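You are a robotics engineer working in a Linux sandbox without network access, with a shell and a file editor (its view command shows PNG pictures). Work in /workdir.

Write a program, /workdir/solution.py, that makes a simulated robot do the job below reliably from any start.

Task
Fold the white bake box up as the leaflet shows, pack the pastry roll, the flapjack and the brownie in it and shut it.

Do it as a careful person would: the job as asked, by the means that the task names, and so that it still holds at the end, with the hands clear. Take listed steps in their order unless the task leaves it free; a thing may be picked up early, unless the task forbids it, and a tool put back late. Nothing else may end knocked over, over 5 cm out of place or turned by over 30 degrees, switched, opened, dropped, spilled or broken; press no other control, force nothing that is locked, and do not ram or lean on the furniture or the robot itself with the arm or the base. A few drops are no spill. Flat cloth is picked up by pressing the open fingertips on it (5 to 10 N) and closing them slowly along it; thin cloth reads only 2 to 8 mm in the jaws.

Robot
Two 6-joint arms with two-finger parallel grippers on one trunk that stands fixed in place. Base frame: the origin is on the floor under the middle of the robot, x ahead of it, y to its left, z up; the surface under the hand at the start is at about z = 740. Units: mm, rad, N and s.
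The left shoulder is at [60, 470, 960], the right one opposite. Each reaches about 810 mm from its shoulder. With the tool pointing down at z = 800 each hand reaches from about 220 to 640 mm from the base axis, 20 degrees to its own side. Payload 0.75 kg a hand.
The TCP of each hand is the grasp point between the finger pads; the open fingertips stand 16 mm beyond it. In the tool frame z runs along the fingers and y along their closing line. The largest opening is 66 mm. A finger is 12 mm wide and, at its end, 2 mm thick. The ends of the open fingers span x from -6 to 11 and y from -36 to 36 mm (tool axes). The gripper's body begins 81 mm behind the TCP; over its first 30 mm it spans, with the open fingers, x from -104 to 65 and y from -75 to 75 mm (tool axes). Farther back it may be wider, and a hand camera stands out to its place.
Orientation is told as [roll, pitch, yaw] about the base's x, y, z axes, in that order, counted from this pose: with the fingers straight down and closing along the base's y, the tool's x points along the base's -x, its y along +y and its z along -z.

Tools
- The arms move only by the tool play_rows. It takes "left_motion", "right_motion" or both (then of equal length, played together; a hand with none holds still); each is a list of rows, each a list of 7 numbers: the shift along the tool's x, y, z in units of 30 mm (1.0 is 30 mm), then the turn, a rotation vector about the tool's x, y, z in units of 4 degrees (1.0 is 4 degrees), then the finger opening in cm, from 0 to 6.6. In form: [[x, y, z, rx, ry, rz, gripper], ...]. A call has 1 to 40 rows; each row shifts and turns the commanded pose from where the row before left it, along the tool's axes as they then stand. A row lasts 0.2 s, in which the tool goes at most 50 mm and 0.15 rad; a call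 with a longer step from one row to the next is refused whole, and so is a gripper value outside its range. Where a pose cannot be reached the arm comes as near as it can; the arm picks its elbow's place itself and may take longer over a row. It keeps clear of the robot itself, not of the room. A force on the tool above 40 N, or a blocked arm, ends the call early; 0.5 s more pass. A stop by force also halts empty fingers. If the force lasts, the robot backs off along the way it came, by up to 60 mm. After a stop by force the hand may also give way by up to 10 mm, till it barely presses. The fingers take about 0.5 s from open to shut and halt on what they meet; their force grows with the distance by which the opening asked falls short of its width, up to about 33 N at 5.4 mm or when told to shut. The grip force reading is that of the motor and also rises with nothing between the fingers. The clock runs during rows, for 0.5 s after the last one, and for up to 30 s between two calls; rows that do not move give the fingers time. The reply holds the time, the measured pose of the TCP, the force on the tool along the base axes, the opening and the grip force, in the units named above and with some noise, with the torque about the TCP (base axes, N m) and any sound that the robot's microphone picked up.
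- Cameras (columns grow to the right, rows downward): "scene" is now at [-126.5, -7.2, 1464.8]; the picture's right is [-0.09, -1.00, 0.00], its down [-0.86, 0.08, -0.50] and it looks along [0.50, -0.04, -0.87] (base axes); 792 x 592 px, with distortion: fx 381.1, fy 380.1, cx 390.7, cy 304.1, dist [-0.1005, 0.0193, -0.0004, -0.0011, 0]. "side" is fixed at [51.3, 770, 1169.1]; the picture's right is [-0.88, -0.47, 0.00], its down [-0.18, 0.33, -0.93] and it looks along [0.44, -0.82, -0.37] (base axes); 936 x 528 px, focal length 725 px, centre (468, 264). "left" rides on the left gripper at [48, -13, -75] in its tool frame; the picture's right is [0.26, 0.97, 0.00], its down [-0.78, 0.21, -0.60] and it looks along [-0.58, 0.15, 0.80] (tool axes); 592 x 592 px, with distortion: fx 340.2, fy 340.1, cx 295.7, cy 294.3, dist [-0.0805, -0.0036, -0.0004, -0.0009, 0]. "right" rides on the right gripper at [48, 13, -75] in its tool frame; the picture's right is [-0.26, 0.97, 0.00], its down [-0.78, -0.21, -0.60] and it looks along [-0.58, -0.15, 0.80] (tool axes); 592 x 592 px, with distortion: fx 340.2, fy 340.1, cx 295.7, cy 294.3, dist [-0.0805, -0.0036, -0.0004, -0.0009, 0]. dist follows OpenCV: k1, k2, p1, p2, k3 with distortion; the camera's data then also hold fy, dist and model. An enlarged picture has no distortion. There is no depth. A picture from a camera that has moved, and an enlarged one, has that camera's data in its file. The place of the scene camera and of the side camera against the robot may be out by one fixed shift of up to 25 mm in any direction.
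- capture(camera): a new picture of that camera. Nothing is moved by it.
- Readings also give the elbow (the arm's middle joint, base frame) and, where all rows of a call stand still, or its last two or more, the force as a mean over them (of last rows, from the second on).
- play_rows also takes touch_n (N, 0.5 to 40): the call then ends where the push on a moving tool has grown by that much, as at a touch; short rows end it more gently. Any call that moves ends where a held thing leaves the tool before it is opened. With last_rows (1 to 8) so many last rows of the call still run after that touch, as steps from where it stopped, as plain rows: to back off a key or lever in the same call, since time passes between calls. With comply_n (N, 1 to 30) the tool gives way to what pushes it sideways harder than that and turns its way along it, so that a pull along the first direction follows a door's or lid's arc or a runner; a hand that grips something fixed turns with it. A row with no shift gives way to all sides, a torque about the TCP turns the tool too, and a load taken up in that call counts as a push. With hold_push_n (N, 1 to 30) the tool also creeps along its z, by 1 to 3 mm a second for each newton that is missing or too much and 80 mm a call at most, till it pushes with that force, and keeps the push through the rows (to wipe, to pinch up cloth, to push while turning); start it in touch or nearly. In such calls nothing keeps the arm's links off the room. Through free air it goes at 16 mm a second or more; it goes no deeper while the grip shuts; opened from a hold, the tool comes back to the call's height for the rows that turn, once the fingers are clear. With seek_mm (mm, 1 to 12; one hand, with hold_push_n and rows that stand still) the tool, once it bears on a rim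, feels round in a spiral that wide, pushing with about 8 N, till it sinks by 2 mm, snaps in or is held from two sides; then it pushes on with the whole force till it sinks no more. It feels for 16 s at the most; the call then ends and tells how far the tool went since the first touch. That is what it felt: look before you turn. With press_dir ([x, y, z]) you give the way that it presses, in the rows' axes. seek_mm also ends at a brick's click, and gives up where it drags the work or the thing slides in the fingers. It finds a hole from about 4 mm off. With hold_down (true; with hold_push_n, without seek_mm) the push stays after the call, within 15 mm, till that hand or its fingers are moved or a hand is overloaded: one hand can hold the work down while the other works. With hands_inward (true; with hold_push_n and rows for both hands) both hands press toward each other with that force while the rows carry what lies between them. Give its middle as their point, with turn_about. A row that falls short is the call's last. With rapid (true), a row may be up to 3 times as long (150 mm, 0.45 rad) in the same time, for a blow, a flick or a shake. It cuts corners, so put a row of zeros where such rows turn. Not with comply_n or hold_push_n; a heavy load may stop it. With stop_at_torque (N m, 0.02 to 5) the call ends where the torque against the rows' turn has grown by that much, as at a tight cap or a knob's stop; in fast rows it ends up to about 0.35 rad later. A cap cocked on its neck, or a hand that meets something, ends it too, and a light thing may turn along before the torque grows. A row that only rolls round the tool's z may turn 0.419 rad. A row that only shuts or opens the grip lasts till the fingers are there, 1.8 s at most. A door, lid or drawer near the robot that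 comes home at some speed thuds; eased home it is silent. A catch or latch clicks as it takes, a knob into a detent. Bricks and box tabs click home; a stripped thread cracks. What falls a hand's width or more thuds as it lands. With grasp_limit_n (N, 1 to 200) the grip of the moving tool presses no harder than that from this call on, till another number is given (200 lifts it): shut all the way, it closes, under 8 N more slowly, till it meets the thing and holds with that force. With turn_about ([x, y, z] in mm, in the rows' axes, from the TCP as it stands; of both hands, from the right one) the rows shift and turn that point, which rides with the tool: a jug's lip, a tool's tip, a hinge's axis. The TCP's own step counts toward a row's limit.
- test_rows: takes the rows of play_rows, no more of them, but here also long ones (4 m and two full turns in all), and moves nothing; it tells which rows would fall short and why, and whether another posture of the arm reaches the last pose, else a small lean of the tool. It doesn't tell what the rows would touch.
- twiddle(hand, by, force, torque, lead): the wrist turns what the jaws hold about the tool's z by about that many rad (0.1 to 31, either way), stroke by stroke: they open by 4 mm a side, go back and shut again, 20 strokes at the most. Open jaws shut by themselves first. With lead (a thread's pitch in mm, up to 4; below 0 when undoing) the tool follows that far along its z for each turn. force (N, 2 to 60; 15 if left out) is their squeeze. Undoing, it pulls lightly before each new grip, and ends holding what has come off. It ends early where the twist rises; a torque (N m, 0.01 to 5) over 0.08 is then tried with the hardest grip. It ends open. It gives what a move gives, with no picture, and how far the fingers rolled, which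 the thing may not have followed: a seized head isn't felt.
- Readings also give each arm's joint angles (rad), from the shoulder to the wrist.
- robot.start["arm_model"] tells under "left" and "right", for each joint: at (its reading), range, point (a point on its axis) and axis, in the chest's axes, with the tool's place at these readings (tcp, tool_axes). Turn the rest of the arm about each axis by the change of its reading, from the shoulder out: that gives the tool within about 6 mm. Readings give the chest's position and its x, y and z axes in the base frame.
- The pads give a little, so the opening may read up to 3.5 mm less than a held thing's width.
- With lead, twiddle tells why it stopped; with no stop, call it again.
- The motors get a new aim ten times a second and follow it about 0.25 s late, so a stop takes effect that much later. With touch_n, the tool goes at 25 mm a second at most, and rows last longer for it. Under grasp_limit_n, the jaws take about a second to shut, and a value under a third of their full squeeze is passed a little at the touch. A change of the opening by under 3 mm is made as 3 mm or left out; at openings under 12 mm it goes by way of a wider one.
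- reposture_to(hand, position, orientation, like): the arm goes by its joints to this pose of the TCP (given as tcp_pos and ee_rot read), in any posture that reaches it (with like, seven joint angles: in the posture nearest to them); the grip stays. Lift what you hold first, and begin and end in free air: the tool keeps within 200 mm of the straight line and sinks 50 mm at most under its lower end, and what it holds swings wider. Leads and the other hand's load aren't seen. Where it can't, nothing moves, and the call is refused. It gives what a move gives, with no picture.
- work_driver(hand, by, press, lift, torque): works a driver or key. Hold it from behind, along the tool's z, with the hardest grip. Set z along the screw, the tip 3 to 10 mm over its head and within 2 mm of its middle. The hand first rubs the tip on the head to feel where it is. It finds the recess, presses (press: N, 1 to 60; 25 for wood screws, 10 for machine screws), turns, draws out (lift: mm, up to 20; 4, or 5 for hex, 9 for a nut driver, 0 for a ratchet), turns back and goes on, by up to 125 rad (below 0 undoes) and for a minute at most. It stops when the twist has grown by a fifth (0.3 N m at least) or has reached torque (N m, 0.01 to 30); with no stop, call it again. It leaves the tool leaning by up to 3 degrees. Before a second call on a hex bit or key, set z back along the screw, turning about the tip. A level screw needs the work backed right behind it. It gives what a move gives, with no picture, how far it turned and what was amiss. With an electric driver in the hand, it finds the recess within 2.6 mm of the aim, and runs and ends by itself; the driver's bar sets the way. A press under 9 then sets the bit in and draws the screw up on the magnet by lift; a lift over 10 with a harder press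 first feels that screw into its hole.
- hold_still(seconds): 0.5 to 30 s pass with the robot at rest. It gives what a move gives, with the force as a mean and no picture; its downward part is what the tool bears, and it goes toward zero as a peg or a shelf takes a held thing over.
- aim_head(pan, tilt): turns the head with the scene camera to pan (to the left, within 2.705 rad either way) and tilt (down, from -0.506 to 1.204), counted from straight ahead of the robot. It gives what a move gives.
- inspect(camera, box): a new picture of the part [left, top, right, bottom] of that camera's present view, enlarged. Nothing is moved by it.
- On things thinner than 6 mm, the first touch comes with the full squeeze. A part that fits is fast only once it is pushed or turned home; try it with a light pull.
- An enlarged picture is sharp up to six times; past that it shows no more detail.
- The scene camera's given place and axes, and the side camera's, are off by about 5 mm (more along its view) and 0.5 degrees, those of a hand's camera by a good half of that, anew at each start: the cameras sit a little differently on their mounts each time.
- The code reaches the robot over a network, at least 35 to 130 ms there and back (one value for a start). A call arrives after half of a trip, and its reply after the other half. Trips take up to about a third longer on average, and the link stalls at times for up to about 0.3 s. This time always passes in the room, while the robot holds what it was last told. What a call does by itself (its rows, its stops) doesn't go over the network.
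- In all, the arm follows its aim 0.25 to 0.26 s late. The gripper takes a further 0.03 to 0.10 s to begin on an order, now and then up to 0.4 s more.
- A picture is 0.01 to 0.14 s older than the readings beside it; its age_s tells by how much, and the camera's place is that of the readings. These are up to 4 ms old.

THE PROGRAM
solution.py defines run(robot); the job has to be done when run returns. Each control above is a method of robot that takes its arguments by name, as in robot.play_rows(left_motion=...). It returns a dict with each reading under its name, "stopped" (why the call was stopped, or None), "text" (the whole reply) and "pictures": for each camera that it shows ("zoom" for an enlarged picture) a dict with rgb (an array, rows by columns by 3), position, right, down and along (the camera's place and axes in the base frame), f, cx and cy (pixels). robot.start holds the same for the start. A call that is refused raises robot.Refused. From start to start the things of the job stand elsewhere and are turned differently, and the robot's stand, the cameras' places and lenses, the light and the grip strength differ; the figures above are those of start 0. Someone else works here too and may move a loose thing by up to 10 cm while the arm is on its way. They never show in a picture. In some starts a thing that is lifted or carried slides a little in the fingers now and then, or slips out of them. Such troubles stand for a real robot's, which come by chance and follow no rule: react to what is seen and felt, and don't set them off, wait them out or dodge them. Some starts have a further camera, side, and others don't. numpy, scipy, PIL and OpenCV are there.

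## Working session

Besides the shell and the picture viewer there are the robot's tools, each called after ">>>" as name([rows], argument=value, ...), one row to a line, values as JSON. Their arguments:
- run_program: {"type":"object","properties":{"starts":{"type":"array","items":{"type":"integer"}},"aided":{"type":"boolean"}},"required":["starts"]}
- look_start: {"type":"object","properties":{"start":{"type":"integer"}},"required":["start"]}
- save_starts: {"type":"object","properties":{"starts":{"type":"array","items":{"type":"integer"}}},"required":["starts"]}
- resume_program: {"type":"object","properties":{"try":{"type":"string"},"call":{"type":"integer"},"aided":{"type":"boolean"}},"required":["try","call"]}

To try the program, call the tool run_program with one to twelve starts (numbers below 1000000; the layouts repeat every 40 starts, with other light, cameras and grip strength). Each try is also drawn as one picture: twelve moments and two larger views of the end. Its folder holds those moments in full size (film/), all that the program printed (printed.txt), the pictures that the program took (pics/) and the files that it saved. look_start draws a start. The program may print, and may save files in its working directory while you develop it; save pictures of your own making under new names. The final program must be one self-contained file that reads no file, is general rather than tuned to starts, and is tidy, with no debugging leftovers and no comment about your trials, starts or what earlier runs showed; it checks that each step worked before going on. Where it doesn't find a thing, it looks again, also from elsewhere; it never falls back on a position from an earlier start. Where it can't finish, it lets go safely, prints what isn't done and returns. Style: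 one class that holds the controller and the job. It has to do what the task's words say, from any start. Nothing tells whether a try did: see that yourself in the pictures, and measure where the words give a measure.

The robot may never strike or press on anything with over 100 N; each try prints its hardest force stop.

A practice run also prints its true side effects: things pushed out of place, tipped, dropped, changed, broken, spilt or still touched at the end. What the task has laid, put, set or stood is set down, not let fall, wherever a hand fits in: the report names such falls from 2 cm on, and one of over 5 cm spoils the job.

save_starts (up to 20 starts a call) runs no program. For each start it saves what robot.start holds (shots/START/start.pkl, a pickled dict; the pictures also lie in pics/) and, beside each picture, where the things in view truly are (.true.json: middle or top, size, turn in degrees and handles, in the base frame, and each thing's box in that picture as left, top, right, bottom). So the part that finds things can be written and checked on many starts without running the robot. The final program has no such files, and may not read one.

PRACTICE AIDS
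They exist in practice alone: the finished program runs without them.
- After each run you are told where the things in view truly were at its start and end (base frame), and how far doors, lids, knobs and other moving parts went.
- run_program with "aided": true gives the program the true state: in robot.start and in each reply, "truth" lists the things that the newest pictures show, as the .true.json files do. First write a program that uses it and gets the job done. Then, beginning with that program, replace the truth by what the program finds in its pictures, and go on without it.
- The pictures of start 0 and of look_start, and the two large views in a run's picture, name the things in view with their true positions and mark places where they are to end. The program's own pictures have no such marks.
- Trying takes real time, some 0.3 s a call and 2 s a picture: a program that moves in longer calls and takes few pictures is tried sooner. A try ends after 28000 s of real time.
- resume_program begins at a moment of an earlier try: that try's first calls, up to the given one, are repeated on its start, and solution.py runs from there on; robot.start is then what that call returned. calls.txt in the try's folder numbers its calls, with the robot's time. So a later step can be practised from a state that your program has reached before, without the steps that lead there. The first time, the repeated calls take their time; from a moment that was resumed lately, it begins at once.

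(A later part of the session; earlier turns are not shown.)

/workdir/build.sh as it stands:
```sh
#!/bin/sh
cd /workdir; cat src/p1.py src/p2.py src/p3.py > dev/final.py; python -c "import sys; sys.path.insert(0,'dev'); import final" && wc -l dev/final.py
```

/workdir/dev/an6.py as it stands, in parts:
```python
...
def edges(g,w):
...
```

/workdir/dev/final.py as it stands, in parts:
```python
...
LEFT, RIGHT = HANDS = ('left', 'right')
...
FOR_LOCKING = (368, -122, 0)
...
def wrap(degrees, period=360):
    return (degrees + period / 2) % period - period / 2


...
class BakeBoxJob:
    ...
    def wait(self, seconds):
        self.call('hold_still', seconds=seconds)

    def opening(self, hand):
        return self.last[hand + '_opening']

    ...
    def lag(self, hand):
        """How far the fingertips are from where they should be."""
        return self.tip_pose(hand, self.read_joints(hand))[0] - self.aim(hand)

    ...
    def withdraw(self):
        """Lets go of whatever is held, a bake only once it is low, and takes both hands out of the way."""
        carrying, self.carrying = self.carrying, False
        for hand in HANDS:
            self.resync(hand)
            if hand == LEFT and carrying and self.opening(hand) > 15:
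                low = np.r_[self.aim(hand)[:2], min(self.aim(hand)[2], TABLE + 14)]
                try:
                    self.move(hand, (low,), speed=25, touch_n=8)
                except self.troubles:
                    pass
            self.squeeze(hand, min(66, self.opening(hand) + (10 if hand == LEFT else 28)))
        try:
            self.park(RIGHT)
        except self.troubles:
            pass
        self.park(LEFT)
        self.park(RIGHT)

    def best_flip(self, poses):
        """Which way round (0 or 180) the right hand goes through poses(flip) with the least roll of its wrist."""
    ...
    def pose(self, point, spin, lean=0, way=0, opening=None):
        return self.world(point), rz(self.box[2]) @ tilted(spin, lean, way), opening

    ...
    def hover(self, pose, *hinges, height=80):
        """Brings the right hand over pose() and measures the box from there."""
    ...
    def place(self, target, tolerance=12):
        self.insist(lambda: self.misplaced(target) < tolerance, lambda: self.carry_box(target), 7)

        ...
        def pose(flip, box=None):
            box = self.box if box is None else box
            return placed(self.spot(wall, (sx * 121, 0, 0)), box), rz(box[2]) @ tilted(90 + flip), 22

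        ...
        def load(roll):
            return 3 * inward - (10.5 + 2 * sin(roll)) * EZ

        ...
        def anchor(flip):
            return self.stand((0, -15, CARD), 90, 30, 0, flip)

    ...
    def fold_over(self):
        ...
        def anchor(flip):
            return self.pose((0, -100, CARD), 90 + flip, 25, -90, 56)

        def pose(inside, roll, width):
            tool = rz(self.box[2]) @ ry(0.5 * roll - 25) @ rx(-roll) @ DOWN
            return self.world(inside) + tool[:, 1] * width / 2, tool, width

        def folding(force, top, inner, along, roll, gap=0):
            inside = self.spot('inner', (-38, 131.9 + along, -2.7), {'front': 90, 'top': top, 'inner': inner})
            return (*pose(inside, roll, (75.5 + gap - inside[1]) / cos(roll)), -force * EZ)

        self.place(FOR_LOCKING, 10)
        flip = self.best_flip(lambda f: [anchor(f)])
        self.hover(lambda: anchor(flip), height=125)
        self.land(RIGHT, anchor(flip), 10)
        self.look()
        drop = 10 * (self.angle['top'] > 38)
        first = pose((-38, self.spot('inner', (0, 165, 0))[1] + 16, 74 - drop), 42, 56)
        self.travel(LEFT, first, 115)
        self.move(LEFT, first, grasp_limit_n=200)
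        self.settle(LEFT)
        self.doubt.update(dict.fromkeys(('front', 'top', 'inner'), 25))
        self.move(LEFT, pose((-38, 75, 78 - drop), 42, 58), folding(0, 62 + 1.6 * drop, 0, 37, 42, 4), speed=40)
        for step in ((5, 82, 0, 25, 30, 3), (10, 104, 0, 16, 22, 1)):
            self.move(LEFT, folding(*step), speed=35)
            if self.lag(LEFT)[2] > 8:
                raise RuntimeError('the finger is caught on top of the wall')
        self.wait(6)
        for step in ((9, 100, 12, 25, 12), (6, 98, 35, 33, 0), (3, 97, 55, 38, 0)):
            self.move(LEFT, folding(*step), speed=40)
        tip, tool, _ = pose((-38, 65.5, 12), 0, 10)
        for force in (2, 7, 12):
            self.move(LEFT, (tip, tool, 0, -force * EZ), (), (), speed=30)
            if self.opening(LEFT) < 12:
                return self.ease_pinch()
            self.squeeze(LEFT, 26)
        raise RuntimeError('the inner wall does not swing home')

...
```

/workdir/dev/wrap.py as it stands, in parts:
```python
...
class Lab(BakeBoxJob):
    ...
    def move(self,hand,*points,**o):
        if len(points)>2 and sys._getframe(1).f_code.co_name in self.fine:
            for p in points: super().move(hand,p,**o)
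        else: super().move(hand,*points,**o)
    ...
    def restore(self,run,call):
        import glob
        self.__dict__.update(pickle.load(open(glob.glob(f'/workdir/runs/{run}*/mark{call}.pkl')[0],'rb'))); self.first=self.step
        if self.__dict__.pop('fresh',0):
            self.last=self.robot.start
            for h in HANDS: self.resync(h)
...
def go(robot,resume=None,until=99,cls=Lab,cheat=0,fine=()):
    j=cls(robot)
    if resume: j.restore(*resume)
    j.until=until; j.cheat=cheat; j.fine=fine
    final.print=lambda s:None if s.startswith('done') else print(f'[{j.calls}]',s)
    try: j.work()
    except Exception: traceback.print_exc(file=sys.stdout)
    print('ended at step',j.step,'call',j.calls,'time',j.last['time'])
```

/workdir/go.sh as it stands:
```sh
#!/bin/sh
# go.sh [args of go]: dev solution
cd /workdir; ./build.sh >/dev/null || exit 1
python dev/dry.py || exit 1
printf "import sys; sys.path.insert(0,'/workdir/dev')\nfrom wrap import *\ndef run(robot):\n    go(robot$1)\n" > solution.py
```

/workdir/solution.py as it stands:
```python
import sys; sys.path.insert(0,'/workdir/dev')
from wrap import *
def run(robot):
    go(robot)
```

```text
truly, at the end (base frame, mm): white bake box middle [358.0, -135.0, 741.0], turned -162.0 degrees; pastry roll middle [301.0, -155.0, 757.0], turned -70.0 degrees; white bake box inside top [358.0, -137.0, 743.0], turned -162.0 degrees; flapjack middle [413.0, -122.0, 754.0], turned -73.0 degrees; brownie middle [358.0, -141.0, 755.0], turned 18.0 degrees; orange t-shirt middle [534.0, 454.0, 775.0], its own corners (two of the hem, then the upper outer ends) [[594.0, 478.0, 741.0], [543.0, 431.0, 741.0], [428.0, 465.0, 741.0], [510.0, 493.0, 741.0]], the middle of its top edge [518.0, 475.0, 817.0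], 17% lying open; white bake box right back ear middle [320.0, -223.0, 767.0], turned to 89.4 degrees (shut 90.0, open 0.0); white bake box back wall middle [381.0, -207.0, 767.0], turned to 87.4 degrees (shut 90.0, open 0.0); lens cloth middle [487.0, -876.0, 756.0], its own corners [[459.0, -802.0, 741.0], [467.0, -883.0, 741.0], [551.0, -992.0, 741.0], [429.0, -902.0, 741.0]], 24% lying open; white bake box right lid wing middle [276.0, -166.0, 774.0], turned to 89.1 degrees (shut 90.0, open 0.0); white bake box right side middle [270.0, -164.0, 767.0], turned to 89.2 degrees (shut 90.0, open 0.0)
truly, parts that move: white bake box inner wall turns from 90 (shut) to 0 (open) degrees: -0 at the start, -0 to 109.5 on the way, 91.8 at the end; white bake box front wall turns from 90 (shut) to 0 (open) degrees: -0 at the start, -2.1 to 94.5 on the way, 89.4 at the end; white bake box wall top turns from 90 (shut) to 0 (open) degrees: -0 at the start, -0.4 to 91.1 on the way, 87.4 at the end; white bake box right side turns from 90 (shut) to 0 (open) degrees: 0 at the start, 0 to 139.5 on the way, 89.2 at the end; white bake box right front ear turns from 90 (shut) to 0 (open) degrees: -0 at the start, -6.8 to 141.9 on the way, 89.6 at the end; white bake box back wall turns from 90 (shut) to 0 (open) degrees: -0 at the start, -0.5 to 90.5 on the way, 87.4 at the end; white bake box left side turns from 90 (shut) to 0 (open) degrees: 0 at the start, 0 to 140.7 on the way, 89.2 at the end; white bake box left front ear turns from 90 (shut) to 0 (open) degrees: -0 at the start, -9.4 to 137.6 on the way, 89.6 at the end
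ended at step 19 call 907 time 2066.9

start 74: the program ran to its end; ended at 2323 s after 1011 calls; force stops 0; side effects: none; picture: runs/085_start74/film.png
truly, at the start (base frame, mm): white bake box middle [436.0, -117.0, 741.0], turned -166.0 degrees; pastry roll middle [610.0, 177.0, 758.0], turned -86.0 degrees; white bake box inside top [436.0, -119.0, 743.0], turned -166.0 degrees; flapjack middle [535.0, 177.0, 755.0], turned -95.0 degrees; brownie middle [457.0, 177.0, 756.0], turned -82.0 degrees; white bake box right front ear middle [298.0, -48.0, 741.0], turned to -0.0 degrees (shut 90.0, open 0.0); white bake box right side middle [322.0, -145.0, 741.0], turned to 0.0 degrees (shut 90.0, open 0.0); white bake box inner wall middle [398.0, 35.0, 741.0], turned to -0.0 degrees (shut 90.0, open 0.0); white bake box wall top middle [405.0, 8.0, 741.0], turned to -0.0 degrees (shut 90.0, open 0.0); white bake box front wall middle [412.0, -20.0, 741.0], turned to -0.0 degrees (shut 90.0, open 0.0); white bake box right back ear middle [346.0, -242.0, 741.0], turned to 0.0 degrees (shut 90.0, open 0.0); baking sheet middle [535.0, 177.0, 744.0], turned -90.0 degrees; white bake box left front ear middle [525.0, 8.0, 741.0], turned to -0.0 degrees (shut 90.0, open 0.0); white bake box back wall middle [460.0, -214.0, 741.0], turned to -0.0 degrees (shut 90.0, open 0.0); white bake box right lid wing middle [380.0, -334.0, 741.0], turned to 0.0 degrees (shut 90.0, open 0.0); white bake box left side middle [550.0, -89.0, 741.0], turned to 0.0 degrees (shut 90.0, open 0.0)
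truly, at the end (base frame, mm): white bake box middle [362.0, -138.0, 741.0], turned -162.0 degrees; pastry roll middle [306.0, -162.0, 757.0], turned -66.0 degrees; white bake box inside top [363.0, -140.0, 743.0], turned -162.0 degrees; flapjack middle [416.0, -124.0, 754.0], turned -74.0 degrees; brownie middle [361.0, -145.0, 755.0], turned -72.0 degrees; orange t-shirt middle [584.0, 504.0, 775.0], its own corners (two of the hem, then the upper outer ends) [[643.0, 529.0, 741.0], [593.0, 481.0, 741.0], [478.0, 515.0, 741.0], [559.0, 543.0, 741.0]], the middle of its top edge [568.0, 525.0, 817.0], 17% lying open; white bake box right back ear middle [324.0, -226.0, 767.0], turned to 89.5 degrees (shut 90.0, open 0.0); lens cloth middle [537.0, -826.0, 756.0], its own corners [[509.0, -751.0, 741.0], [518.0, -832.0, 741.0], [602.0, -942.0, 741.0], [479.0, -852.0, 741.0]], 24% lying open; white bake box back wall middle [386.0, -210.0, 767.0], turned to 87.6 degrees (shut 90.0, open 0.0); white bake box right lid wing middle [280.0, -170.0, 771.0], turned to 87.9 degrees (shut 90.0, open 0.0); white bake box right side middle [275.0, -167.0, 767.0], turned to 89.5 degrees (shut 90.0, open 0.0); baking sheet middle [535.0, 177.0, 744.0], turned -90.0 degrees; white bake box left back ear middle [444.0, -186.0, 767.0], turned to 89.5 degrees (shut 90.0, open 0.0)
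truly, parts that move: white bake box right front ear turns from 90 (shut) to 0 (open) degrees: -0 at the start, -8.3 to 142.1 on the way, 89.6 at the end; white bake box right side turns from 90 (shut) to 0 (open) degrees: 0 at the start, 0 to 140.2 on the way, 89.5 at the end; white bake box inner wall turns from 90 (shut) to 0 (open) degrees: -0 at the start, -1.4 to 109.9 on the way, 90.6 at the end; white bake box wall top turns from 90 (shut) to 0 (open) degrees: -0 at the start, -0.5 to 97.6 on the way, 88.6 at the end; white bake box front wall turns from 90 (shut) to 0 (open) degrees: -0 at the start, -2.1 to 93.8 on the way, 89.4 at the end; white bake box right back ear turns from 90 (shut) to 0 (open) degrees: 0 at the start, -8.5 to 153 on the way, 89.5 at the end; white bake box left front ear turns from 90 (shut) to 0 (open) degrees: -0 at the start, -9.3 to 138.9 on the way, 89.6 at the end; white bake box back wall turns from 90 (shut) to 0 (open) degrees: -0 at the start, -0.5 to 90.5 on the way, 87.6 at the end
ended at step 19 call 1011 time 2323.3

start 75: the program ran to its end; ended at 2412 s after 1006 calls; force stops 1, the hardest at 40 N; side effects: none; picture: runs/085_start75/film.png
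truly, at the start (base frame, mm): white bake box middle [464.0, -83.0, 741.0], turned 173.0 degrees; pastry roll middle [578.0, 320.0, 758.0], turned -25.0 degrees; white bake box inside top [464.0, -85.0, 743.0], turned 173.0 degrees; flapjack middle [542.0, 254.0, 755.0], turned -34.0 degrees; brownie middle [504.0, 186.0, 756.0], turned -21.0 degrees; baking sheet middle [542.0, 254.0, 744.0], turned -29.0 degrees; orange t-shirt middle [584.0, 554.0, 775.0], its own corners (two of the hem, then the upper outer ends) [[644.0, 578.0, 741.0], [593.0, 531.0, 741.0], [478.0, 565.0, 741.0], [560.0, 593.0, 741.0]], the middle of its top edge [568.0, 575.0, 817.0], 17% lying open; white bake box right side middle [348.0, -69.0, 741.0], turned to 0.0 degrees (shut 90.0, open 0.0); white bake box right back ear middle [336.0, -168.0, 741.0], turned to 0.0 degrees (shut 90.0, open 0.0); white bake box right front ear middle [360.0, 30.0, 741.0], turned to -0.0 degrees (shut 90.0, open 0.0); white bake box inner wall middle [483.0, 73.0, 741.0], turned to -0.0 degrees (shut 90.0, open 0.0); white bake box right lid wing middle [335.0, -266.0, 741.0], turned to 0.0 degrees (shut 90.0, open 0.0); white bake box back wall middle [452.0, -182.0, 741.0], turned to -0.0 degrees (shut 90.0, open 0.0); white bake box wall top middle [480.0, 45.0, 741.0], turned to -0.0 degrees (shut 90.0, open 0.0); white bake box front wall middle [476.0, 16.0, 741.0], turned to -0.0 degrees (shut 90.0, open 0.0); white bake box lid middle [441.0, -276.0, 741.0], turned to 0.0 degrees (shut 90.0, open 0.0)
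truly, at the end (base frame, mm): white bake box middle [362.0, -137.0, 741.0], turned -161.0 degrees; pastry roll middle [307.0, -158.0, 757.0], turned -66.0 degrees; white bake box inside top [363.0, -139.0, 743.0], turned -161.0 degrees; flapjack middle [418.0, -125.0, 754.0], turned -74.0 degrees; brownie middle [362.0, -142.0, 755.0], turned -71.0 degrees; orange t-shirt middle [584.0, 554.0, 775.0], its own corners (two of the hem, then the upper outer ends) [[644.0, 578.0, 741.0], [593.0, 531.0, 741.0], [478.0, 565.0, 741.0], [560.0, 593.0, 741.0]], the middle of its top edge [568.0, 575.0, 817.0], 17% lying open; lens cloth middle [537.0, -776.0, 756.0], its own corners [[509.0, -702.0, 741.0], [517.0, -783.0, 741.0], [601.0, -892.0, 741.0], [479.0, -802.0, 741.0]], 24% lying open; white bake box right back ear middle [326.0, -225.0, 767.0], turned to 89.4 degrees (shut 90.0, open 0.0); baking sheet middle [542.0, 254.0, 744.0], turned -29.0 degrees; white bake box back wall middle [387.0, -208.0, 767.0], turned to 87.4 degrees (shut 90.0, open 0.0); white bake box right lid wing middle [283.0, -169.0, 776.0], turned to 93.9 degrees (shut 90.0, open 0.0); white bake box right side middle [276.0, -168.0, 767.0], turned to 89.2 degrees (shut 90.0, open 0.0)
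truly, parts that move: white bake box right side turns from 90 (shut) to 0 (open) degrees: 0 at the start, 0 to 137 on the way, 89.2 at the end; white bake box right back ear turns from 90 (shut) to 0 (open) degrees: 0 at the start, -3.5 to 152.9 on the way, 89.4 at the end; white bake box right front ear turns from 90 (shut) to 0 (open) degrees: -0 at the start, -3.4 to 142.8 on the way, 89.6 at the end; white bake box inner wall turns from 90 (shut) to 0 (open) degrees: -0 at the start, -0 to 110 on the way, 90.4 at the end; white bake box right lid wing turns from 90 (shut) to 0 (open) degrees: 0 at the start, 0 to 158.3 on the way, 93.9 at the end; white bake box back wall turns from 90 (shut) to 0 (open) degrees: -0 at the start, -1.6 to 90.5 on the way, 87.4 at the end; white bake box wall top turns from 90 (shut) to 0 (open) degrees: -0 at the start, -0.4 to 97.4 on the way, 88.8 at the end; white bake box front wall turns from 90 (shut) to 0 (open) degrees: -0 at the start, -0.7 to 97.3 on the way, 89.4 at the end
[457] trying again, as stopped in row 3 (left hand): the force on the tool passed its limit at 40 N (the readings are from after the stop); the commanded pose is now the measured one
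[513] trying again, as the inner wall does not swing home
ended at step 19 call 1006 time 2407.8

start 76: the program ran to its end; ended at 2276 s after 1004 calls; force stops 0; side effects: none; picture: runs/085_start76/film.png
truly, at the start (base frame, mm): white bake box middle [405.0, -119.0, 741.0], turned 165.0 degrees; pastry roll middle [439.0, 145.0, 758.0], turned 167.0 degrees; white bake box inside top [404.0, -121.0, 743.0], turned 165.0 degrees; flapjack middle [460.0, 216.0, 755.0], turned 158.0 degrees; brownie middle [483.0, 291.0, 756.0], turned 171.0 degrees; baking sheet middle [460.0, 216.0, 744.0], turned 163.0 degrees; white bake box inner wall middle [445.0, 32.0, 741.0], turned to -0.0 degrees (shut 90.0, open 0.0); white bake box right side middle [292.0, -89.0, 741.0], turned to 0.0 degrees (shut 90.0, open 0.0); white bake box right back ear middle [266.0, -185.0, 741.0], turned to 0.0 degrees (shut 90.0, open 0.0); white bake box wall top middle [438.0, 5.0, 741.0], turned to -0.0 degrees (shut 90.0, open 0.0); white bake box right front ear middle [317.0, 7.0, 741.0], turned to -0.0 degrees (shut 90.0, open 0.0); white bake box front wall middle [430.0, -23.0, 741.0], turned to -0.0 degrees (shut 90.0, open 0.0); white bake box back wall middle [379.0, -216.0, 741.0], turned to -0.0 degrees (shut 90.0, open 0.0); white bake box right lid wing middle [252.0, -283.0, 741.0], turned to 0.0 degrees (shut 90.0, open 0.0); white bake box lid middle [355.0, -307.0, 741.0], turned to 0.0 degrees (shut 90.0, open 0.0); white bake box left front ear middle [544.0, -53.0, 741.0], turned to -0.0 degrees (shut 90.0, open 0.0)
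truly, at the end (base frame, mm): white bake box middle [368.0, -137.0, 741.0], turned -160.0 degrees; pastry roll middle [315.0, -170.0, 757.0], turned 117.0 degrees; white bake box inside top [368.0, -139.0, 743.0], turned -160.0 degrees; flapjack middle [421.0, -127.0, 754.0], turned 103.0 degrees; brownie middle [366.0, -146.0, 755.0], turned 110.0 degrees; orange t-shirt middle [534.0, 554.0, 775.0], its own corners (two of the hem, then the upper outer ends) [[594.0, 578.0, 741.0], [543.0, 531.0, 741.0], [428.0, 565.0, 741.0], [510.0, 593.0, 741.0]], the middle of its top edge [518.0, 575.0, 817.0], 17% lying open; lens cloth middle [487.0, -776.0, 756.0], its own corners [[459.0, -702.0, 741.0], [467.0, -783.0, 741.0], [551.0, -892.0, 741.0], [429.0, -802.0, 741.0]], 24% lying open; baking sheet middle [460.0, 216.0, 744.0], turned 163.0 degrees; white bake box right back ear middle [333.0, -226.0, 767.0], turned to 89.5 degrees (shut 90.0, open 0.0); white bake box back wall middle [394.0, -208.0, 767.0], turned to 87.6 degrees (shut 90.0, open 0.0); white bake box right lid wing middle [287.0, -172.0, 772.0], turned to 87.9 degrees (shut 90.0, open 0.0); white bake box right side middle [281.0, -169.0, 767.0], turned to 89.4 degrees (shut 90.0, open 0.0)
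truly, parts that move: white bake box inner wall turns from 90 (shut) to 0 (open) degrees: -0 at the start, -1.4 to 108.8 on the way, 89.8 at the end; white bake box right side turns from 90 (shut) to 0 (open) degrees: 0 at the start, 0 to 140.1 on the way, 89.4 at the end; white bake box right back ear turns from 90 (shut) to 0 (open) degrees: 0 at the start, -8.2 to 152.9 on the way, 89.5 at the end; white bake box wall top turns from 90 (shut) to 0 (open) degrees: -0 at the start, -0.5 to 93.6 on the way, 89.4 at the end; white bake box right front ear turns from 90 (shut) to 0 (open) degrees: -0 at the start, -8 to 142.1 on the way, 89.6 at the end; white bake box front wall turns from 90 (shut) to 0 (open) degrees: -0 at the start, -1.6 to 94 on the way, 89.4 at the end; white bake box back wall turns from 90 (shut) to 0 (open) degrees: -0 at the start, -0.7 to 90.5 on the way, 87.6 at the end; white bake box right lid wing turns from 90 (shut) to 0 (open) degrees: 0 at the start, 0 to 157.4 on the way, 87.9 at the end
ended at step 19 call 1004 time 2276.1

start 77: the program ran to its end; ended at 2319 s after 977 calls; force stops 1, the hardest at 40 N; side effects: none; picture: runs/085_start77/film.png
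truly, at the start (base frame, mm): white bake box middle [444.0, -159.0, 741.0], turned -170.0 degrees; pastry roll middle [432.0, 235.0, 758.0], turned 124.0 degrees; white bake box inside top [444.0, -160.0, 743.0], turned -170.0 degrees; flapjack middle [497.0, 272.0, 755.0], turned 115.0 degrees; brownie middle [565.0, 311.0, 756.0], turned 128.0 degrees; white bake box right front ear middle [311.0, -81.0, 741.0], turned to -0.0 degrees (shut 90.0, open 0.0); white bake box right side middle [329.0, -179.0, 741.0], turned to 0.0 degrees (shut 90.0, open 0.0); white bake box front wall middle [426.0, -60.0, 741.0], turned to -0.0 degrees (shut 90.0, open 0.0); white bake box wall top middle [421.0, -32.0, 741.0], turned to -0.0 degrees (shut 90.0, open 0.0); white bake box inner wall middle [416.0, -4.0, 741.0], turned to -0.0 degrees (shut 90.0, open 0.0); baking sheet middle [497.0, 272.0, 744.0], turned 120.0 degrees; white bake box right back ear middle [346.0, -277.0, 741.0], turned to 0.0 degrees (shut 90.0, open 0.0); white bake box back wall middle [462.0, -257.0, 741.0], turned to -0.0 degrees (shut 90.0, open 0.0); white bake box left front ear middle [542.0, -39.0, 741.0], turned to -0.0 degrees (shut 90.0, open 0.0); white bake box left side middle [559.0, -138.0, 741.0], turned to 0.0 degrees (shut 90.0, open 0.0); white bake box right lid wing middle [374.0, -372.0, 741.0], turned to 0.0 degrees (shut 90.0, open 0.0)
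truly, at the end (base frame, mm): white bake box middle [372.0, -137.0, 741.0], turned -161.0 degrees; pastry roll middle [318.0, -161.0, 757.0], turned 116.0 degrees; white bake box inside top [373.0, -139.0, 743.0], turned -161.0 degrees; flapjack middle [429.0, -129.0, 754.0], turned 103.0 degrees; brownie middle [374.0, -142.0, 755.0], turned 108.0 degrees; orange t-shirt middle [584.0, 554.0, 775.0], its own corners (two of the hem, then the upper outer ends) [[644.0, 578.0, 741.0], [593.0, 531.0, 741.0], [478.0, 565.0, 741.0], [560.0, 593.0, 741.0]], the middle of its top edge [568.0, 575.0, 817.0], 17% lying open; baking sheet middle [497.0, 272.0, 744.0], turned 120.0 degrees; lens cloth middle [537.0, -776.0, 756.0], its own corners [[509.0, -702.0, 741.0], [517.0, -783.0, 741.0], [601.0, -892.0, 741.0], [479.0, -802.0, 741.0]], 24% lying open; white bake box right back ear middle [336.0, -225.0, 767.0], turned to 89.4 degrees (shut 90.0, open 0.0); white bake box back wall middle [397.0, -208.0, 767.0], turned to 87.4 degrees (shut 90.0, open 0.0); white bake box right lid wing middle [292.0, -169.0, 776.0], turned to 91.5 degrees (shut 90.0, open 0.0); white bake box right side middle [286.0, -168.0, 767.0], turned to 89.1 degrees (shut 90.0, open 0.0)
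truly, parts that move: white bake box right front ear turns from 90 (shut) to 0 (open) degrees: -0 at the start, -8.7 to 141.5 on the way, 89.6 at the end; white bake box right side turns from 90 (shut) to 0 (open) degrees: 0 at the start, 0 to 140.4 on the way, 89.1 at the end; white bake box front wall turns from 90 (shut) to 0 (open) degrees: -0 at the start, -1.1 to 94.6 on the way, 89.4 at the end; white bake box wall top turns from 90 (shut) to 0 (open) degrees: -0 at the start, -0.4 to 92.4 on the way, 89 at the end; white bake box inner wall turns from 90 (shut) to 0 (open) degrees: -0 at the start, -0 to 108.7 on the way, 90.2 at the end; white bake box right back ear turns from 90 (shut) to 0 (open) degrees: 0 at the start, -8.9 to 152.6 on the way, 89.4 at the end; white bake box back wall turns from 90 (shut) to 0 (open) degrees: -0 at the start, -0.9 to 90.5 on the way, 87.4 at the end; white bake box left front ear turns from 90 (shut) to 0 (open) degrees: -0 at the start, -2.7 to 141.8 on the way, 89.6 at the end
[448] trying again, as stopped in row 3 (left hand): the force on the tool passed its limit at 40 N (the readings are from after the stop); the commanded pose is now the measured one
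[845] trying again, as stopped in row 19 (left hand): the held thing left the tool; the commanded pose is now the measured one
ended at step 19 call 977 time 2314.4

start 78: the program ran to its end; ended at 2163 s after 962 calls; force stops 0; side effects: none; picture: runs/085_start78/film.png
truly, at the start (base frame, mm): white bake box middle [389.0, -33.0, 741.0], turned 162.0 degrees; pastry roll middle [380.0, 373.0, 758.0], turned 51.0 degrees; white bake box inside top [388.0, -35.0, 743.0], turned 162.0 degrees; flapjack middle [436.0, 322.0, 755.0], turned 42.0 degrees; brownie middle [493.0, 269.0, 756.0], turned 55.0 degrees; white bake box right side middle [277.0, 3.0, 741.0], turned to 0.0 degrees (shut 90.0, open 0.0); white bake box right back ear middle [247.0, -92.0, 741.0], turned to 0.0 degrees (shut 90.0, open 0.0); white bake box back wall middle [358.0, -128.0, 741.0], turned to -0.0 degrees (shut 90.0, open 0.0); white bake box right front ear middle [308.0, 98.0, 741.0], turned to -0.0 degrees (shut 90.0, open 0.0); white bake box front wall middle [419.0, 62.0, 741.0], turned to -0.0 degrees (shut 90.0, open 0.0); white bake box right lid wing middle [227.0, -188.0, 741.0], turned to 0.0 degrees (shut 90.0, open 0.0); white bake box wall top middle [428.0, 89.0, 741.0], turned to -0.0 degrees (shut 90.0, open 0.0); white bake box lid middle [329.0, -218.0, 741.0], turned to 0.0 degrees (shut 90.0, open 0.0); white bake box inner wall middle [437.0, 116.0, 741.0], turned to -0.0 degrees (shut 90.0, open 0.0); white bake box left side middle [500.0, -69.0, 741.0], turned to 0.0 degrees (shut 90.0, open 0.0); baking sheet middle [436.0, 322.0, 744.0], turned 47.0 degrees
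truly, at the end (base frame, mm): white bake box middle [362.0, -133.0, 741.0], turned -161.0 degrees; pastry roll middle [308.0, -158.0, 757.0], turned -63.0 degrees; white bake box inside top [363.0, -135.0, 743.0], turned -161.0 degrees; flapjack middle [416.0, -123.0, 754.0], turned -74.0 degrees; brownie middle [363.0, -137.0, 755.0], turned 20.0 degrees; orange t-shirt middle [534.0, 604.0, 775.0], its own corners (two of the hem, then the upper outer ends) [[593.0, 629.0, 741.0], [543.0, 581.0, 741.0], [428.0, 615.0, 741.0], [509.0, 643.0, 741.0]], the middle of its top edge [518.0, 625.0, 817.0], 17% lying open; baking sheet middle [436.0, 322.0, 744.0], turned 47.0 degrees; lens cloth middle [487.0, -726.0, 756.0], its own corners [[459.0, -651.0, 741.0], [468.0, -732.0, 741.0], [552.0, -842.0, 741.0], [429.0, -752.0, 741.0]], 24% lying open; white bake box right back ear middle [326.0, -221.0, 767.0], turned to 89.4 degrees (shut 90.0, open 0.0); white bake box back wall middle [387.0, -204.0, 767.0], turned to 87.4 degrees (shut 90.0, open 0.0); white bake box right lid wing middle [281.0, -166.0, 776.0], turned to 89.3 degrees (shut 90.0, open 0.0); white bake box right side middle [276.0, -164.0, 767.0], turned to 89.2 degrees (shut 90.0, open 0.0)
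truly, parts that move: white bake box right side turns from 90 (shut) to 0 (open) degrees: 0 at the start, 0 to 139.5 on the way, 89.2 at the end; white bake box right back ear turns from 90 (shut) to 0 (open) degrees: 0 at the start, -7 to 152.5 on the way, 89.4 at the end; white bake box back wall turns from 90 (shut) to 0 (open) degrees: -0 at the start, -1 to 90.5 on the way, 87.4 at the end; white bake box right front ear turns from 90 (shut) to 0 (open) degrees: -0 at the start, -6.8 to 141.9 on the way, 89.6 at the end; white bake box front wall turns from 90 (shut) to 0 (open) degrees: -0 at the start, -1.6 to 94.1 on the way, 89.4 at the end; white bake box right lid wing turns from 90 (shut) to 0 (open) degrees: 0 at the start, 0 to 155.5 on the way, 89.3 at the end; white bake box wall top turns from 90 (shut) to 0 (open) degrees: -0 at the start, -0.5 to 97.3 on the way, 89 at the end; white bake box lid turns from 90 (shut) to 0 (open) degrees: 0 at the start, -0.3 to 90.6 on the way, 90.6 at the end
ended at step 19 call 962 time 2157.8

start 79: the program ran to its end; ended at 1993 s after 856 calls; force stops 0; side effects: none; picture: runs/085_start79/film.png
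truly, at the start (base frame, mm): white bake box middle [423.0, -261.0, 741.0], turned 153.0 degrees; pastry roll middle [309.0, 189.0, 758.0], turned 11.0 degrees; white bake box inside top [422.0, -262.0, 743.0], turned 153.0 degrees; flapjack middle [318.0, 114.0, 755.0], turned 2.0 degrees; brownie middle [327.0, 37.0, 756.0], turned 15.0 degrees; baking sheet middle [318.0, 114.0, 744.0], turned 7.0 degrees; white bake box front wall middle [468.0, -172.0, 741.0], turned to -0.0 degrees (shut 90.0, open 0.0); white bake box left side middle [527.0, -315.0, 741.0], turned to 0.0 degrees (shut 90.0, open 0.0); white bake box back wall middle [377.0, -349.0, 741.0], turned to -0.0 degrees (shut 90.0, open 0.0); white bake box wall top middle [482.0, -146.0, 741.0], turned to -0.0 degrees (shut 90.0, open 0.0); white bake box right side middle [318.0, -207.0, 741.0], turned to 0.0 degrees (shut 90.0, open 0.0); white bake box left front ear middle [572.0, -226.0, 741.0], turned to -0.0 degrees (shut 90.0, open 0.0); white bake box inner wall middle [495.0, -121.0, 741.0], turned to -0.0 degrees (shut 90.0, open 0.0); white bake box left back ear middle [481.0, -403.0, 741.0], turned to 0.0 degrees (shut 90.0, open 0.0); white bake box right front ear middle [365.0, -118.0, 741.0], turned to -0.0 degrees (shut 90.0, open 0.0); white bake box right back ear middle [273.0, -295.0, 741.0], turned to 0.0 degrees (shut 90.0, open 0.0)
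truly, at the end (base frame, mm): white bake box middle [366.0, -135.0, 741.0], turned -159.0 degrees; pastry roll middle [307.0, -157.0, 757.0], turned -66.0 degrees; white bake box inside top [366.0, -136.0, 743.0], turned -159.0 degrees; flapjack middle [420.0, -119.0, 754.0], turned -72.0 degrees; brownie middle [367.0, -140.0, 755.0], turned 21.0 degrees; orange t-shirt middle [534.0, 404.0, 775.0], its own corners (two of the hem, then the upper outer ends) [[594.0, 428.0, 741.0], [543.0, 381.0, 741.0], [428.0, 415.0, 741.0], [510.0, 443.0, 741.0]], the middle of its top edge [518.0, 425.0, 817.0], 17% lying open; white bake box right back ear middle [331.0, -224.0, 767.0], turned to 89.4 degrees (shut 90.0, open 0.0); white bake box back wall middle [392.0, -205.0, 767.0], turned to 87.5 degrees (shut 90.0, open 0.0); white bake box right lid wing middle [286.0, -169.0, 774.0], turned to 90.9 degrees (shut 90.0, open 0.0); white bake box right side middle [280.0, -167.0, 767.0], turned to 89.2 degrees (shut 90.0, open 0.0)
truly, parts that move: white bake box front wall turns from 90 (shut) to 0 (open) degrees: -0 at the start, -1.6 to 94.1 on the way, 89.4 at the end; white bake box left side turns from 90 (shut) to 0 (open) degrees: 0 at the start, 0 to 141.8 on the way, 89.2 at the end; white bake box back wall turns from 90 (shut) to 0 (open) degrees: -0 at the start, -0.6 to 90.5 on the way, 87.5 at the end; white bake box wall top turns from 90 (shut) to 0 (open) degrees: -0 at the start, -0.4 to 94.8 on the way, 88.6 at the end; white bake box right side turns from 90 (shut) to 0 (open) degrees: 0 at the start, 0 to 141.1 on the way, 89.2 at the end; white bake box left front ear turns from 90 (shut) to 0 (open) degrees: -0 at the start, -11.6 to 136.8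 on the way, 89.6 at the end; white bake box inner wall turns from 90 (shut) to 0 (open) degrees: -0 at the start, -0 to 109.6 on the way, 90.6 at the end; white bake box left back ear turns from 90 (shut) to 0 (open) degrees: 0 at the start, -11.9 to 151.2 on the way, 89.4 at the end
ended at step 19 call 856 time 1988.0
```

```bash
cd /workdir; ./rs 085 | grep -v STOP | cut -c1-150 | paste - - 2>/dev/null | head -0; ./rs 085 | grep "^##\|^0:" | paste - - | cut -c1-150; ./lg 085_start70 452 468 v | cut -c1-150;  ./lg 085_start75 445 458 v | cut -c1-150; ./lg 085_start77 438 449 v | cut -c1-150; ./lg 085_start77 835 862 v | grep -v park| cut -c1-150
```

```text
## 085_start42: ended at step 19 call 1123 time 2466.7	0:0 1:0 2:1 3:4 4:0 5:0 6:5 7:2 8:2 9:2 10:2 11:10 12:5 13:5 14:1 15:1 16:1 17:1 18:2
## 085_start44: ended at step 19 call 989 time 2269.7	0:0 1:0 2:2 3:3 4:0 5:0 6:5 7:2 8:2 9:3 10:2 11:4 12:6 13:3 14:1 15:1 16:1 17:1 18:2
## 085_start70: ended at step 19 call 1004 time 2271.4	0:0 1:0 2:1 3:3 4:0 5:0 6:4 7:2 8:2 9:2 10:3 11:5 12:5 13:3 14:1 15:1 16:1 17:1 18:2
## 085_start71: ended at step 19 call 907 time 2062.2	0:0 1:0 2:1 3:3 4:0 5:0 6:4 7:2 8:2 9:3 10:2 11:4 12:5 13:3 14:1 15:1 16:1 17:1 18:1
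## 085_start72: ended at step 19 call 942 time 2155.2	0:0 1:0 2:1 3:3 4:0 5:0 6:4 7:2 8:2 9:3 10:2 11:4 12:5 13:3 14:1 15:1 16:1 17:1 18:2
## 085_start73: ended at step 19 call 907 time 2066.9	0:0 1:0 2:0 3:5 4:0 5:0 6:5 7:2 8:2 9:2 10:2 11:4 12:4 13:3 14:1 15:1 16:1 17:1 18:1
## 085_start74: ended at step 19 call 1011 time 2323.3	0:0 1:0 2:2 3:3 4:0 5:0 6:5 7:2 8:2 9:3 10:2 11:7 12:6 13:3 14:1 15:1 16:1 17:1 18:2
## 085_start75: ended at step 19 call 1006 time 2407.8	0:0 1:0 2:1 3:4 4:0 5:0 6:5 7:2 8:2 9:2 10:4 11:4 12:4 13:3 14:1 15:1 16:1 17:1 18:1
## 085_start76: ended at step 19 call 1004 time 2276.1	0:0 1:0 2:2 3:5 4:0 5:0 6:5 7:2 8:2 9:3 10:2 11:6 12:4 13:3 14:1 15:1 16:1 17:1 18:2
## 085_start77: ended at step 19 call 977 time 2314.4	0:0 1:0 2:1 3:4 4:0 5:0 6:4 7:2 8:2 9:2 10:3 11:5 12:4 13:3 14:1 15:1 16:3 17:1 18:1
## 085_start78: ended at step 19 call 962 time 2157.8	0:0 1:0 2:2 3:3 4:0 5:0 6:5 7:2 8:2 9:3 10:2 11:4 12:5 13:5 14:1 15:1 16:1 17:1 18:1
## 085_start79: ended at step 19 call 856 time 1988.0	0:0 1:0 2:0 3:3 4:0 5:0 6:4 7:2 8:2 9:2 10:2 11:4 12:4 13:3 14:1 15:1 16:1 17:1 18:1
[452] ~land<fold_over: | r -0,-100,3 lag -0,2,1 w56 g0
[453] look .99/.99:
[455] ~swing<travel: | l -37,159,115 lag 1,0,2 w56 g0
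[456] ~fold_over: | l -37,159,55 lag -1,2,1 w56 g0
[458] ~fold_over: TILT3 fr96 to38 in15 ba3 LFE122 RS80 RFE138 | l -37,58,56 lag 3,2,1 w59 g0
[459] ~fold_over: fr93 to56 in19 ba-0 LFE112 RFE111 | l -36,61,50 lag 3,0,2 w42 g3
[460] ~fold_over: in28 RS83 | l -37,64,45 lag 3,-2,8 w30 g9
[462] ~fold_over: fr91 to75 in33 LFE108 RS92 RFE106 | l -37,59,41 lag 4,1,3 w34 g1
[463] ~fold_over: to73 in37 | l -38,58,31 lag 5,1,15 w34 g2
[464] ~fold_over: to71 in42 LFE106 | l -38,61,20 lag 6,-2,25 w33 g16
[465] STOP stopped in row 1 (left hand): the force on the tool passed its limit at 45 N (the readings are from after the stop); the commanded pose is 
[467] ~fold_over: in45 LFE90 RS88 RFE90 | l -32,61,45 lag -0,0,-1 w32 g1
[467] TROUBLE stopped in row 1 (left hand): the force on the tool passed its limit at 45 N (the readings are from after the stop); the commanded pose 
[445] look .99/.99:
[447] ~swing<travel: | l -37,161,115 lag -0,-0,1 w56 g0
[448] ~fold_over: | l -37,161,55 lag -2,-1,-3 w56 g0
[451] ~fold_over: TILT6 fr97 to42 in10 ba6 LFE126 RS79 RFE142 | l -37,58,56 lag 4,0,4 w58 g0
[452] ~fold_over: to52 ba-0 LFE122 RS77 RFE132 | l -36,61,50 lag 5,-1,4 w42 g2
[453] ~fold_over: fr92 to70 in12 LFE124 RS83 RFE121 | l -37,64,45 lag 5,-4,7 w30 g5
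[455] STOP stopped in row 3 (left hand): the force on the tool passed its limit at 40 N (the readings are from after the stop); the commanded pose is 
[457] ~fold_over: to85 in8 RS91 RFE119 | l -31,60,49 lag -0,-0,0 w33 g0
[457] TROUBLE stopped in row 3 (left hand): the force on the tool passed its limit at 40 N (the readings are from after the stop); the commanded pose 
[438] ~fold_over: | l -37,162,55 lag 1,1,0 w55 g0
[441] ~fold_over: TILT4 fr95 to45 in10 ba4 LFE118 RS81 RFE129 | l -37,58,56 lag 3,1,3 w58 g0
[442] ~fold_over: fr92 to61 in13 ba0 LFE110 RFE108 | l -36,61,50 lag 3,-1,2 w42 g3
[443] ~fold_over: fr86 to91 LFE105 RS91 RFE99 | l -37,64,45 lag 3,-0,0 w29 g4
[445] ~fold_over: LFE103 | l -37,59,41 lag 4,3,6 w33 g0
[446] STOP stopped in row 3 (left hand): the force on the tool passed its limit at 40 N (the readings are from after the stop); the commanded pose is 
[448] ~fold_over: to92 in11 RFE98 | l -32,60,50 lag -1,-0,0 w34 g1
[448] TROUBLE stopped in row 3 (left hand): the force on the tool passed its limit at 40 N (the readings are from after the stop); the commanded pose 
[838] ~put: | l 256,336,13 lag 0,1,0 w60 g0
[839] ~squeeze<put: | l 256,336,13 lag 1,-1,0 w37 g5
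[840] ~put: | l 256,336,53 lag 2,-0,-1 w37 g5
[841] ~rise<put: | l 256,336,82 lag 1,0,-2 w37 g5
[843] STOP stopped in row 19 (left hand): the held thing left the tool; the commanded pose is now the measured one
[845] ~swing<put: | l 116,45,78 lag 0,0,-0 w0 g12
[845] TROUBLE stopped in row 19 (left hand): the held thing left the tool; the commanded pose is now the measured one
[847] ~squeeze<withdraw: | l 116,46,71 lag 0,-0,1 w10 g0
[849] ~squeeze<withdraw: | r -202,-378,209 lag -1,-0,0 w66 g0
[855] look .98/.98:
[856] bakes pa -40,-1,-0 (err -10,-2,0) fl 122,68,19 (err -9,-1,10) br 329,352,-73 (err -8,-7,-1)
[856] * try (pack)
[859] ~swing<travel: | l 114,90,85 lag 1,-0,2 w60 g0
[860] ~put: | l 114,90,55 lag 1,0,1 w60 g0
```

```bash
cd /workdir && ./lk 085_start75 | sed -n '13,60p' | grep -v "look"; ./lk 085_start70 | sed -n '17,40p' | grep "~fo"; ./lk 085_start77 | sed -n '14,40p' | grep "~fo"
```

```text
[457] TROUBLE  3 (left hand): the force on the tool passed its limit at 40 N
[459] ~squeeze<withdraw: LFE115 RFE95 | l -32,60,49 lag 1,1,0 w43 g0
[461] ~squeeze<withdraw: fr90 to83 LFE109 RS89 RFE90 | r -1,-99,5 lag 0,-0,0 w66 g0
[473] * try (lock_front)
[499] ~fo: | l -37,133,45 lag 2,2,0 w56 g0
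[501] ~fo: fr92 to60 in8 LFE102 RFE102 | l -37,56,43 lag 4,-1,5 w64 g0
[502] ~fo: fr86 to78 LFE96 RS86 RFE96 | l -36,61,50 lag 3,1,-1 w42 g2
[503] ~fo: fr88 to97 in45 LFE90 RS90 RFE90 | l -37,64,45 lag 3,5,-11 w28 g3
[505] ~fo: in57 | l -37,59,41 lag -4,7,-21 w31 g0
[506] ~fo: to96 in53 | l -38,58,31 lag -3,4,-11 w35 g0
[507] ~fo: in59 | l -38,61,20 lag -2,1,-3 w28 g0
[508] ~fo: to83 in82 | l -38,71,12 lag -3,-4,4 w19 g22
[509] ~squeeze<fo: to85 in80 | l -38,71,12 lag -2,-2,2 w26 g2
[510] ~fo: to78 in90 | l -38,71,12 lag -1,-2,3 w17 g22
[511] ~squeeze<fo: to81 in86 | l -38,71,12 lag -1,1,1 w26 g2
[512] ~fo: to71 in103 RS88 | l -38,71,12 lag -1,1,1 w13 g22
[513] ~squeeze<fo: | l -38,71,12 lag -1,6,-7 w26 g1
[513] TROUBLE the inner wall does not swing home
[515] ~squeeze<withdraw: to74 in95 | l -39,77,5 lag 1,0,0 w36 g0
[517] ~squeeze<withdraw: in92 | r 1,-96,5 lag -0,0,0 w66 g0
[523] <> heard: thud
[529] * try (lock_front)
[555] ~fo: | l -37,110,45 lag 0,-1,3 w56 g0
[559] ~fo: fr79 to49 in52 LFE88 RFE91 | l -37,56,43 lag 3,-0,2 w62 g1
[560] ~fo: fr84 to43 in64 RFE89 | l -36,61,50 lag 1,1,-6 w39 g2
[561] ~fo: fr88 to47 in86 RS84 | l -37,64,45 lag 2,1,-6 w28 g3
[563] ~fo: to77 in83 RS88 | l -37,59,41 lag -4,9,-24 w32 g1
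[564] ~fo: to75 in77 | l -38,58,31 lag -2,3,-14 w35 g0
[565] ~fo: to78 in83 | l -38,61,20 lag -2,3,-10 w29 g0
[566] ~fo: fr90 to70 in110 | l -38,71,12 lag -2,0,-4 w8 g22
[567] ~push<ease_pinch: | l -38,71,12 lag -2,0,-4 w8 g22
[568] ~squeeze<ease_pinch: | l -38,71,12 lag -2,-0,-4 w9 g10
[570] ~: | r 66,72,75 lag -1,-4,-1 w0 g17
[575] ~land<bear_down: TILT1 to73 in107 | r 66,72,54 lag 1,1,1 w0 g18
[576] <> heard: click, click
[576] ~push<bear_down: TILT1 to81 in100 | r 66,72,54 lag 1,1,0 w0 g17
[496] ~fo: | l -37,145,55 lag -0,1,-1 w56 g0
[500] ~fo: fr84 to45 in28 LFE88 RFE88 | l -37,58,56 lag 4,1,0 w59 g1
[501] ~fo: fr86 to55 in45 | l -36,61,50 lag 4,4,-5 w42 g2
[506] ~fo: fr89 to97 in60 RS90 | l -37,64,45 lag -3,7,-20 w26 g3
[508] ~fo: in58 | l -37,59,41 lag -6,10,-23 w33 g1
[509] ~fo: in55 | l -38,58,31 lag -4,5,-14 w33 g1
[510] ~fo: fr90 in59 LFE90 RFE90 | l -38,61,20 lag -3,3,-4 w27 g4
[511] ~fo: to82 in83 | l -38,71,12 lag -2,-2,4 w19 g26
[513] ~fo: fr90 to70 in110 RS88 | l -38,71,12 lag -2,3,2 w8 g34
[488] ~fo: | l -37,150,55 lag -0,-1,0 w56 g0
[489] ~fo: TILT1 fr87 to60 LFE96 RFE93 | l -37,58,56 lag 2,-0,2 w59 g0
[490] ~fo: fr80 to90 in9 LFE93 RS89 RFE89 | l -36,61,50 lag 2,3,-6 w42 g2
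[491] ~fo: fr82 to73 in51 LFE89 | l -37,64,45 lag 2,1,-5 w29 g9
[493] ~fo: fr89 to90 in70 | l -37,59,41 lag -7,9,-25 w33 g1
[494] ~fo: to89 in67 | l -38,58,31 lag -6,4,-15 w33 g0
[495] ~fo: in69 | l -38,61,20 lag -5,-0,-6 w28 g1
[496] ~fo: to77 in92 | l -38,70,12 lag -4,-5,3 w16 g23
[498] ~fo: to72 in109 | l -38,70,12 lag -3,0,-1 w9 g21
```

```bash
cd /workdir && ./lg 085_start75 513 556 v | cut -c1-170 | head -40; grep -c thud runs/08[0-9]_*/log.txt | grep -v ":0"
```

```text
[513] ~squeeze<fold_over: | l -38,71,12 lag -1,6,-7 w26 g1
[513] TROUBLE the inner wall does not swing home
[515] ~squeeze<withdraw: to74 in95 | l -39,77,5 lag 1,0,0 w36 g0
[517] ~squeeze<withdraw: in92 | r 1,-96,5 lag -0,0,0 w66 g0
[518] ~rise<park: to72 in77 LS88 | r 1,-96,120 lag 1,0,-2 w66 g0
[520] ~swing<park: | r -61,-435,210 lag -1,-0,4 w66 g0
[522] ~rise<park: TILT9 ba-2 | l -39,77,110 lag 1,-1,-0 w37 g2
[523] <> heard: thud
[525] ~swing<park: ba-0 | l -49,625,210 lag -1,0,3 w66 g0
[527] look .34/.75/.84/.83/.84: fr(52) to(35) LS(83) RS(83)
[529] look .99/.89: to(59) in(52)
[529] * try (lock_front)
[529] * try (place)
[531] ~swing<travel: fr54 to55 in55 LS84 LFE83 RS83 RFE84 | r -95,0,88 lag 3,0,-1 w22 g0
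[533] look r .89/.91: fr54(51) to55(59) in55(52)
[534] ~descend<carry_box: | r -95,-0,31 lag 3,1,0 w22 g0
[535] ~squeeze<carry_box: RS88 RFE86 | r -95,-0,31 lag 4,0,-1 w2 g14
[536] ~carry_box: | r -90,-30,31 lag 1,4,-1 w2 g13
[537] ~squeeze<carry_box: RS83 | r -95,-0,31 lag 2,4,-0 w22 g0
[538] ~rise<park: | r -95,0,87 lag 1,1,1 w22 g0
[540] ~swing<park: | r -68,-438,210 lag -1,1,1 w66 g0
[542] look .99/.99: fr(50) to(59) in(53)
[544] ~swing<travel: | r 0,-100,125 lag 0,-2,-1 w56 g0
[546] look r .99/.99: in55(53)
[547] ~descend<land: | r -0,-100,11 lag -4,-2,-2 w56 g0
[551] ~land<fold_over: | r -0,-100,3 lag 2,-0,1 w56 g1
[552] look .99/.99:
[554] ~swing<travel: | l -37,110,115 lag 1,-2,3 w56 g0
[555] ~fold_over: | l -37,110,45 lag 0,-1,3 w56 g0
runs/085_start75/log.txt:1
```

```bash
cd /workdir && python - <<'E'
import sys; sys.path.insert(0,'dev'); from sub import sub
sub('p3',"""        self.place(FOR_LOCKING, 10)
        flip = self.best_flip(lambda f: [anchor(f)])
        self.hover(lambda: anchor(flip), height=125)
""","""        def press_over(top, gap):
            \"\"\"False where the finger is held up, as when the inner wall comes down on the ears' edges.\"\"\"
            self.move(LEFT, folding(0, top, 0, 37, 42, gap + 3), speed=40)
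            self.move(LEFT, folding(5, 82, 0, 25, 30, gap + 2), speed=35)
            for pause, *step in ((6, 10, 104, 0, 16, 22, gap), (0, 9, 100, 12, 25, 12), (0, 6, 98, 35, 33, 0)):
                self.move(LEFT, folding(*step), speed=37)
                if self.lag(LEFT)[2] > 4:
                    return False
                if pause:
                    self.wait(pause)
            return True

        self.place(FOR_LOCKING, 10)
        flip = self.best_flip(lambda f: [anchor(f)])
        self.hover(lambda: anchor(flip), height=125)
""")
sub('p3',"""        self.move(LEFT, pose((-38, 75, 78 - drop), 42, 58), folding(0, 62 + 1.6 * drop, 0, 37, 42, 4), speed=40)
        for step in ((5, 82, 0, 25, 30, 3), (10, 104, 0, 16, 22, 1)):
            self.move(LEFT, folding(*step), speed=35)
            if self.lag(LEFT)[2] > 8:
                raise RuntimeError('the finger is caught on top of the wall')
        self.wait(6)
        for step in ((9, 100, 12, 25, 12), (6, 98, 35, 33, 0), (3, 97, 55, 38, 0)):
            self.move(LEFT, folding(*step), speed=40)
        tip, tool, _ = pose((-38, 65.5, 12), 0, 10)
        for force in (2, 7, 12):
""","""        self.move(LEFT, pose((-38, 75, 78 - drop), 42, 58), speed=40)
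        if not any(press_over(top, gap) for top, gap in ((62 + 1.6 * drop, 1), (70, 3), (64, 4))):
            raise RuntimeError('the finger is caught on top of the wall')
        self.move(LEFT, folding(3, 97, 55, 38, 0), speed=40)
        tip, tool, _ = pose((-38, 65.5, 12), 0, 10)
        for force in (2, 7, 11, 11, 11):
""")
sub('p2',"self.opening(hand) + (10 if hand == LEFT else 28)","self.opening(hand) + (10 if hand == LEFT and self.bakes else 28)")
s=open('dev/wrap.py').read()
s=s.replace("""    if resume: j.restore(*resume)
""","""    if isinstance(resume,list):
        import glob
        def miss(r):
            m=pickle.load(open(glob.glob(f'/workdir/runs/{r[0]}*/mark{r[1]}.pkl')[0],'rb'))['last']
            return abs(m['time']-robot.start['time'])+np.abs(np.array(m['right_tcp_pos'])-robot.start['right_tcp_pos']).sum()
        resume=min(resume,key=miss)
    if resume: j.restore(*resume)
""")
open('dev/wrap.py','w').write(s)
E
grep -h "=== 10" runs/085_start7[057]/log.txt
```

```text
[433] === 10 lock the front wall t=988
[423] === 10 lock the front wall t=1024
[412] === 10 lock the front wall t=985
```

```bash
cd /workdir && ./go.sh ",[('085_start70',433),('085_start75',423),('085_start77',412)],until=10"
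```

```text
dry (388, -37, 4) 637 calls
dry (444, -196, -156) 666 calls
```

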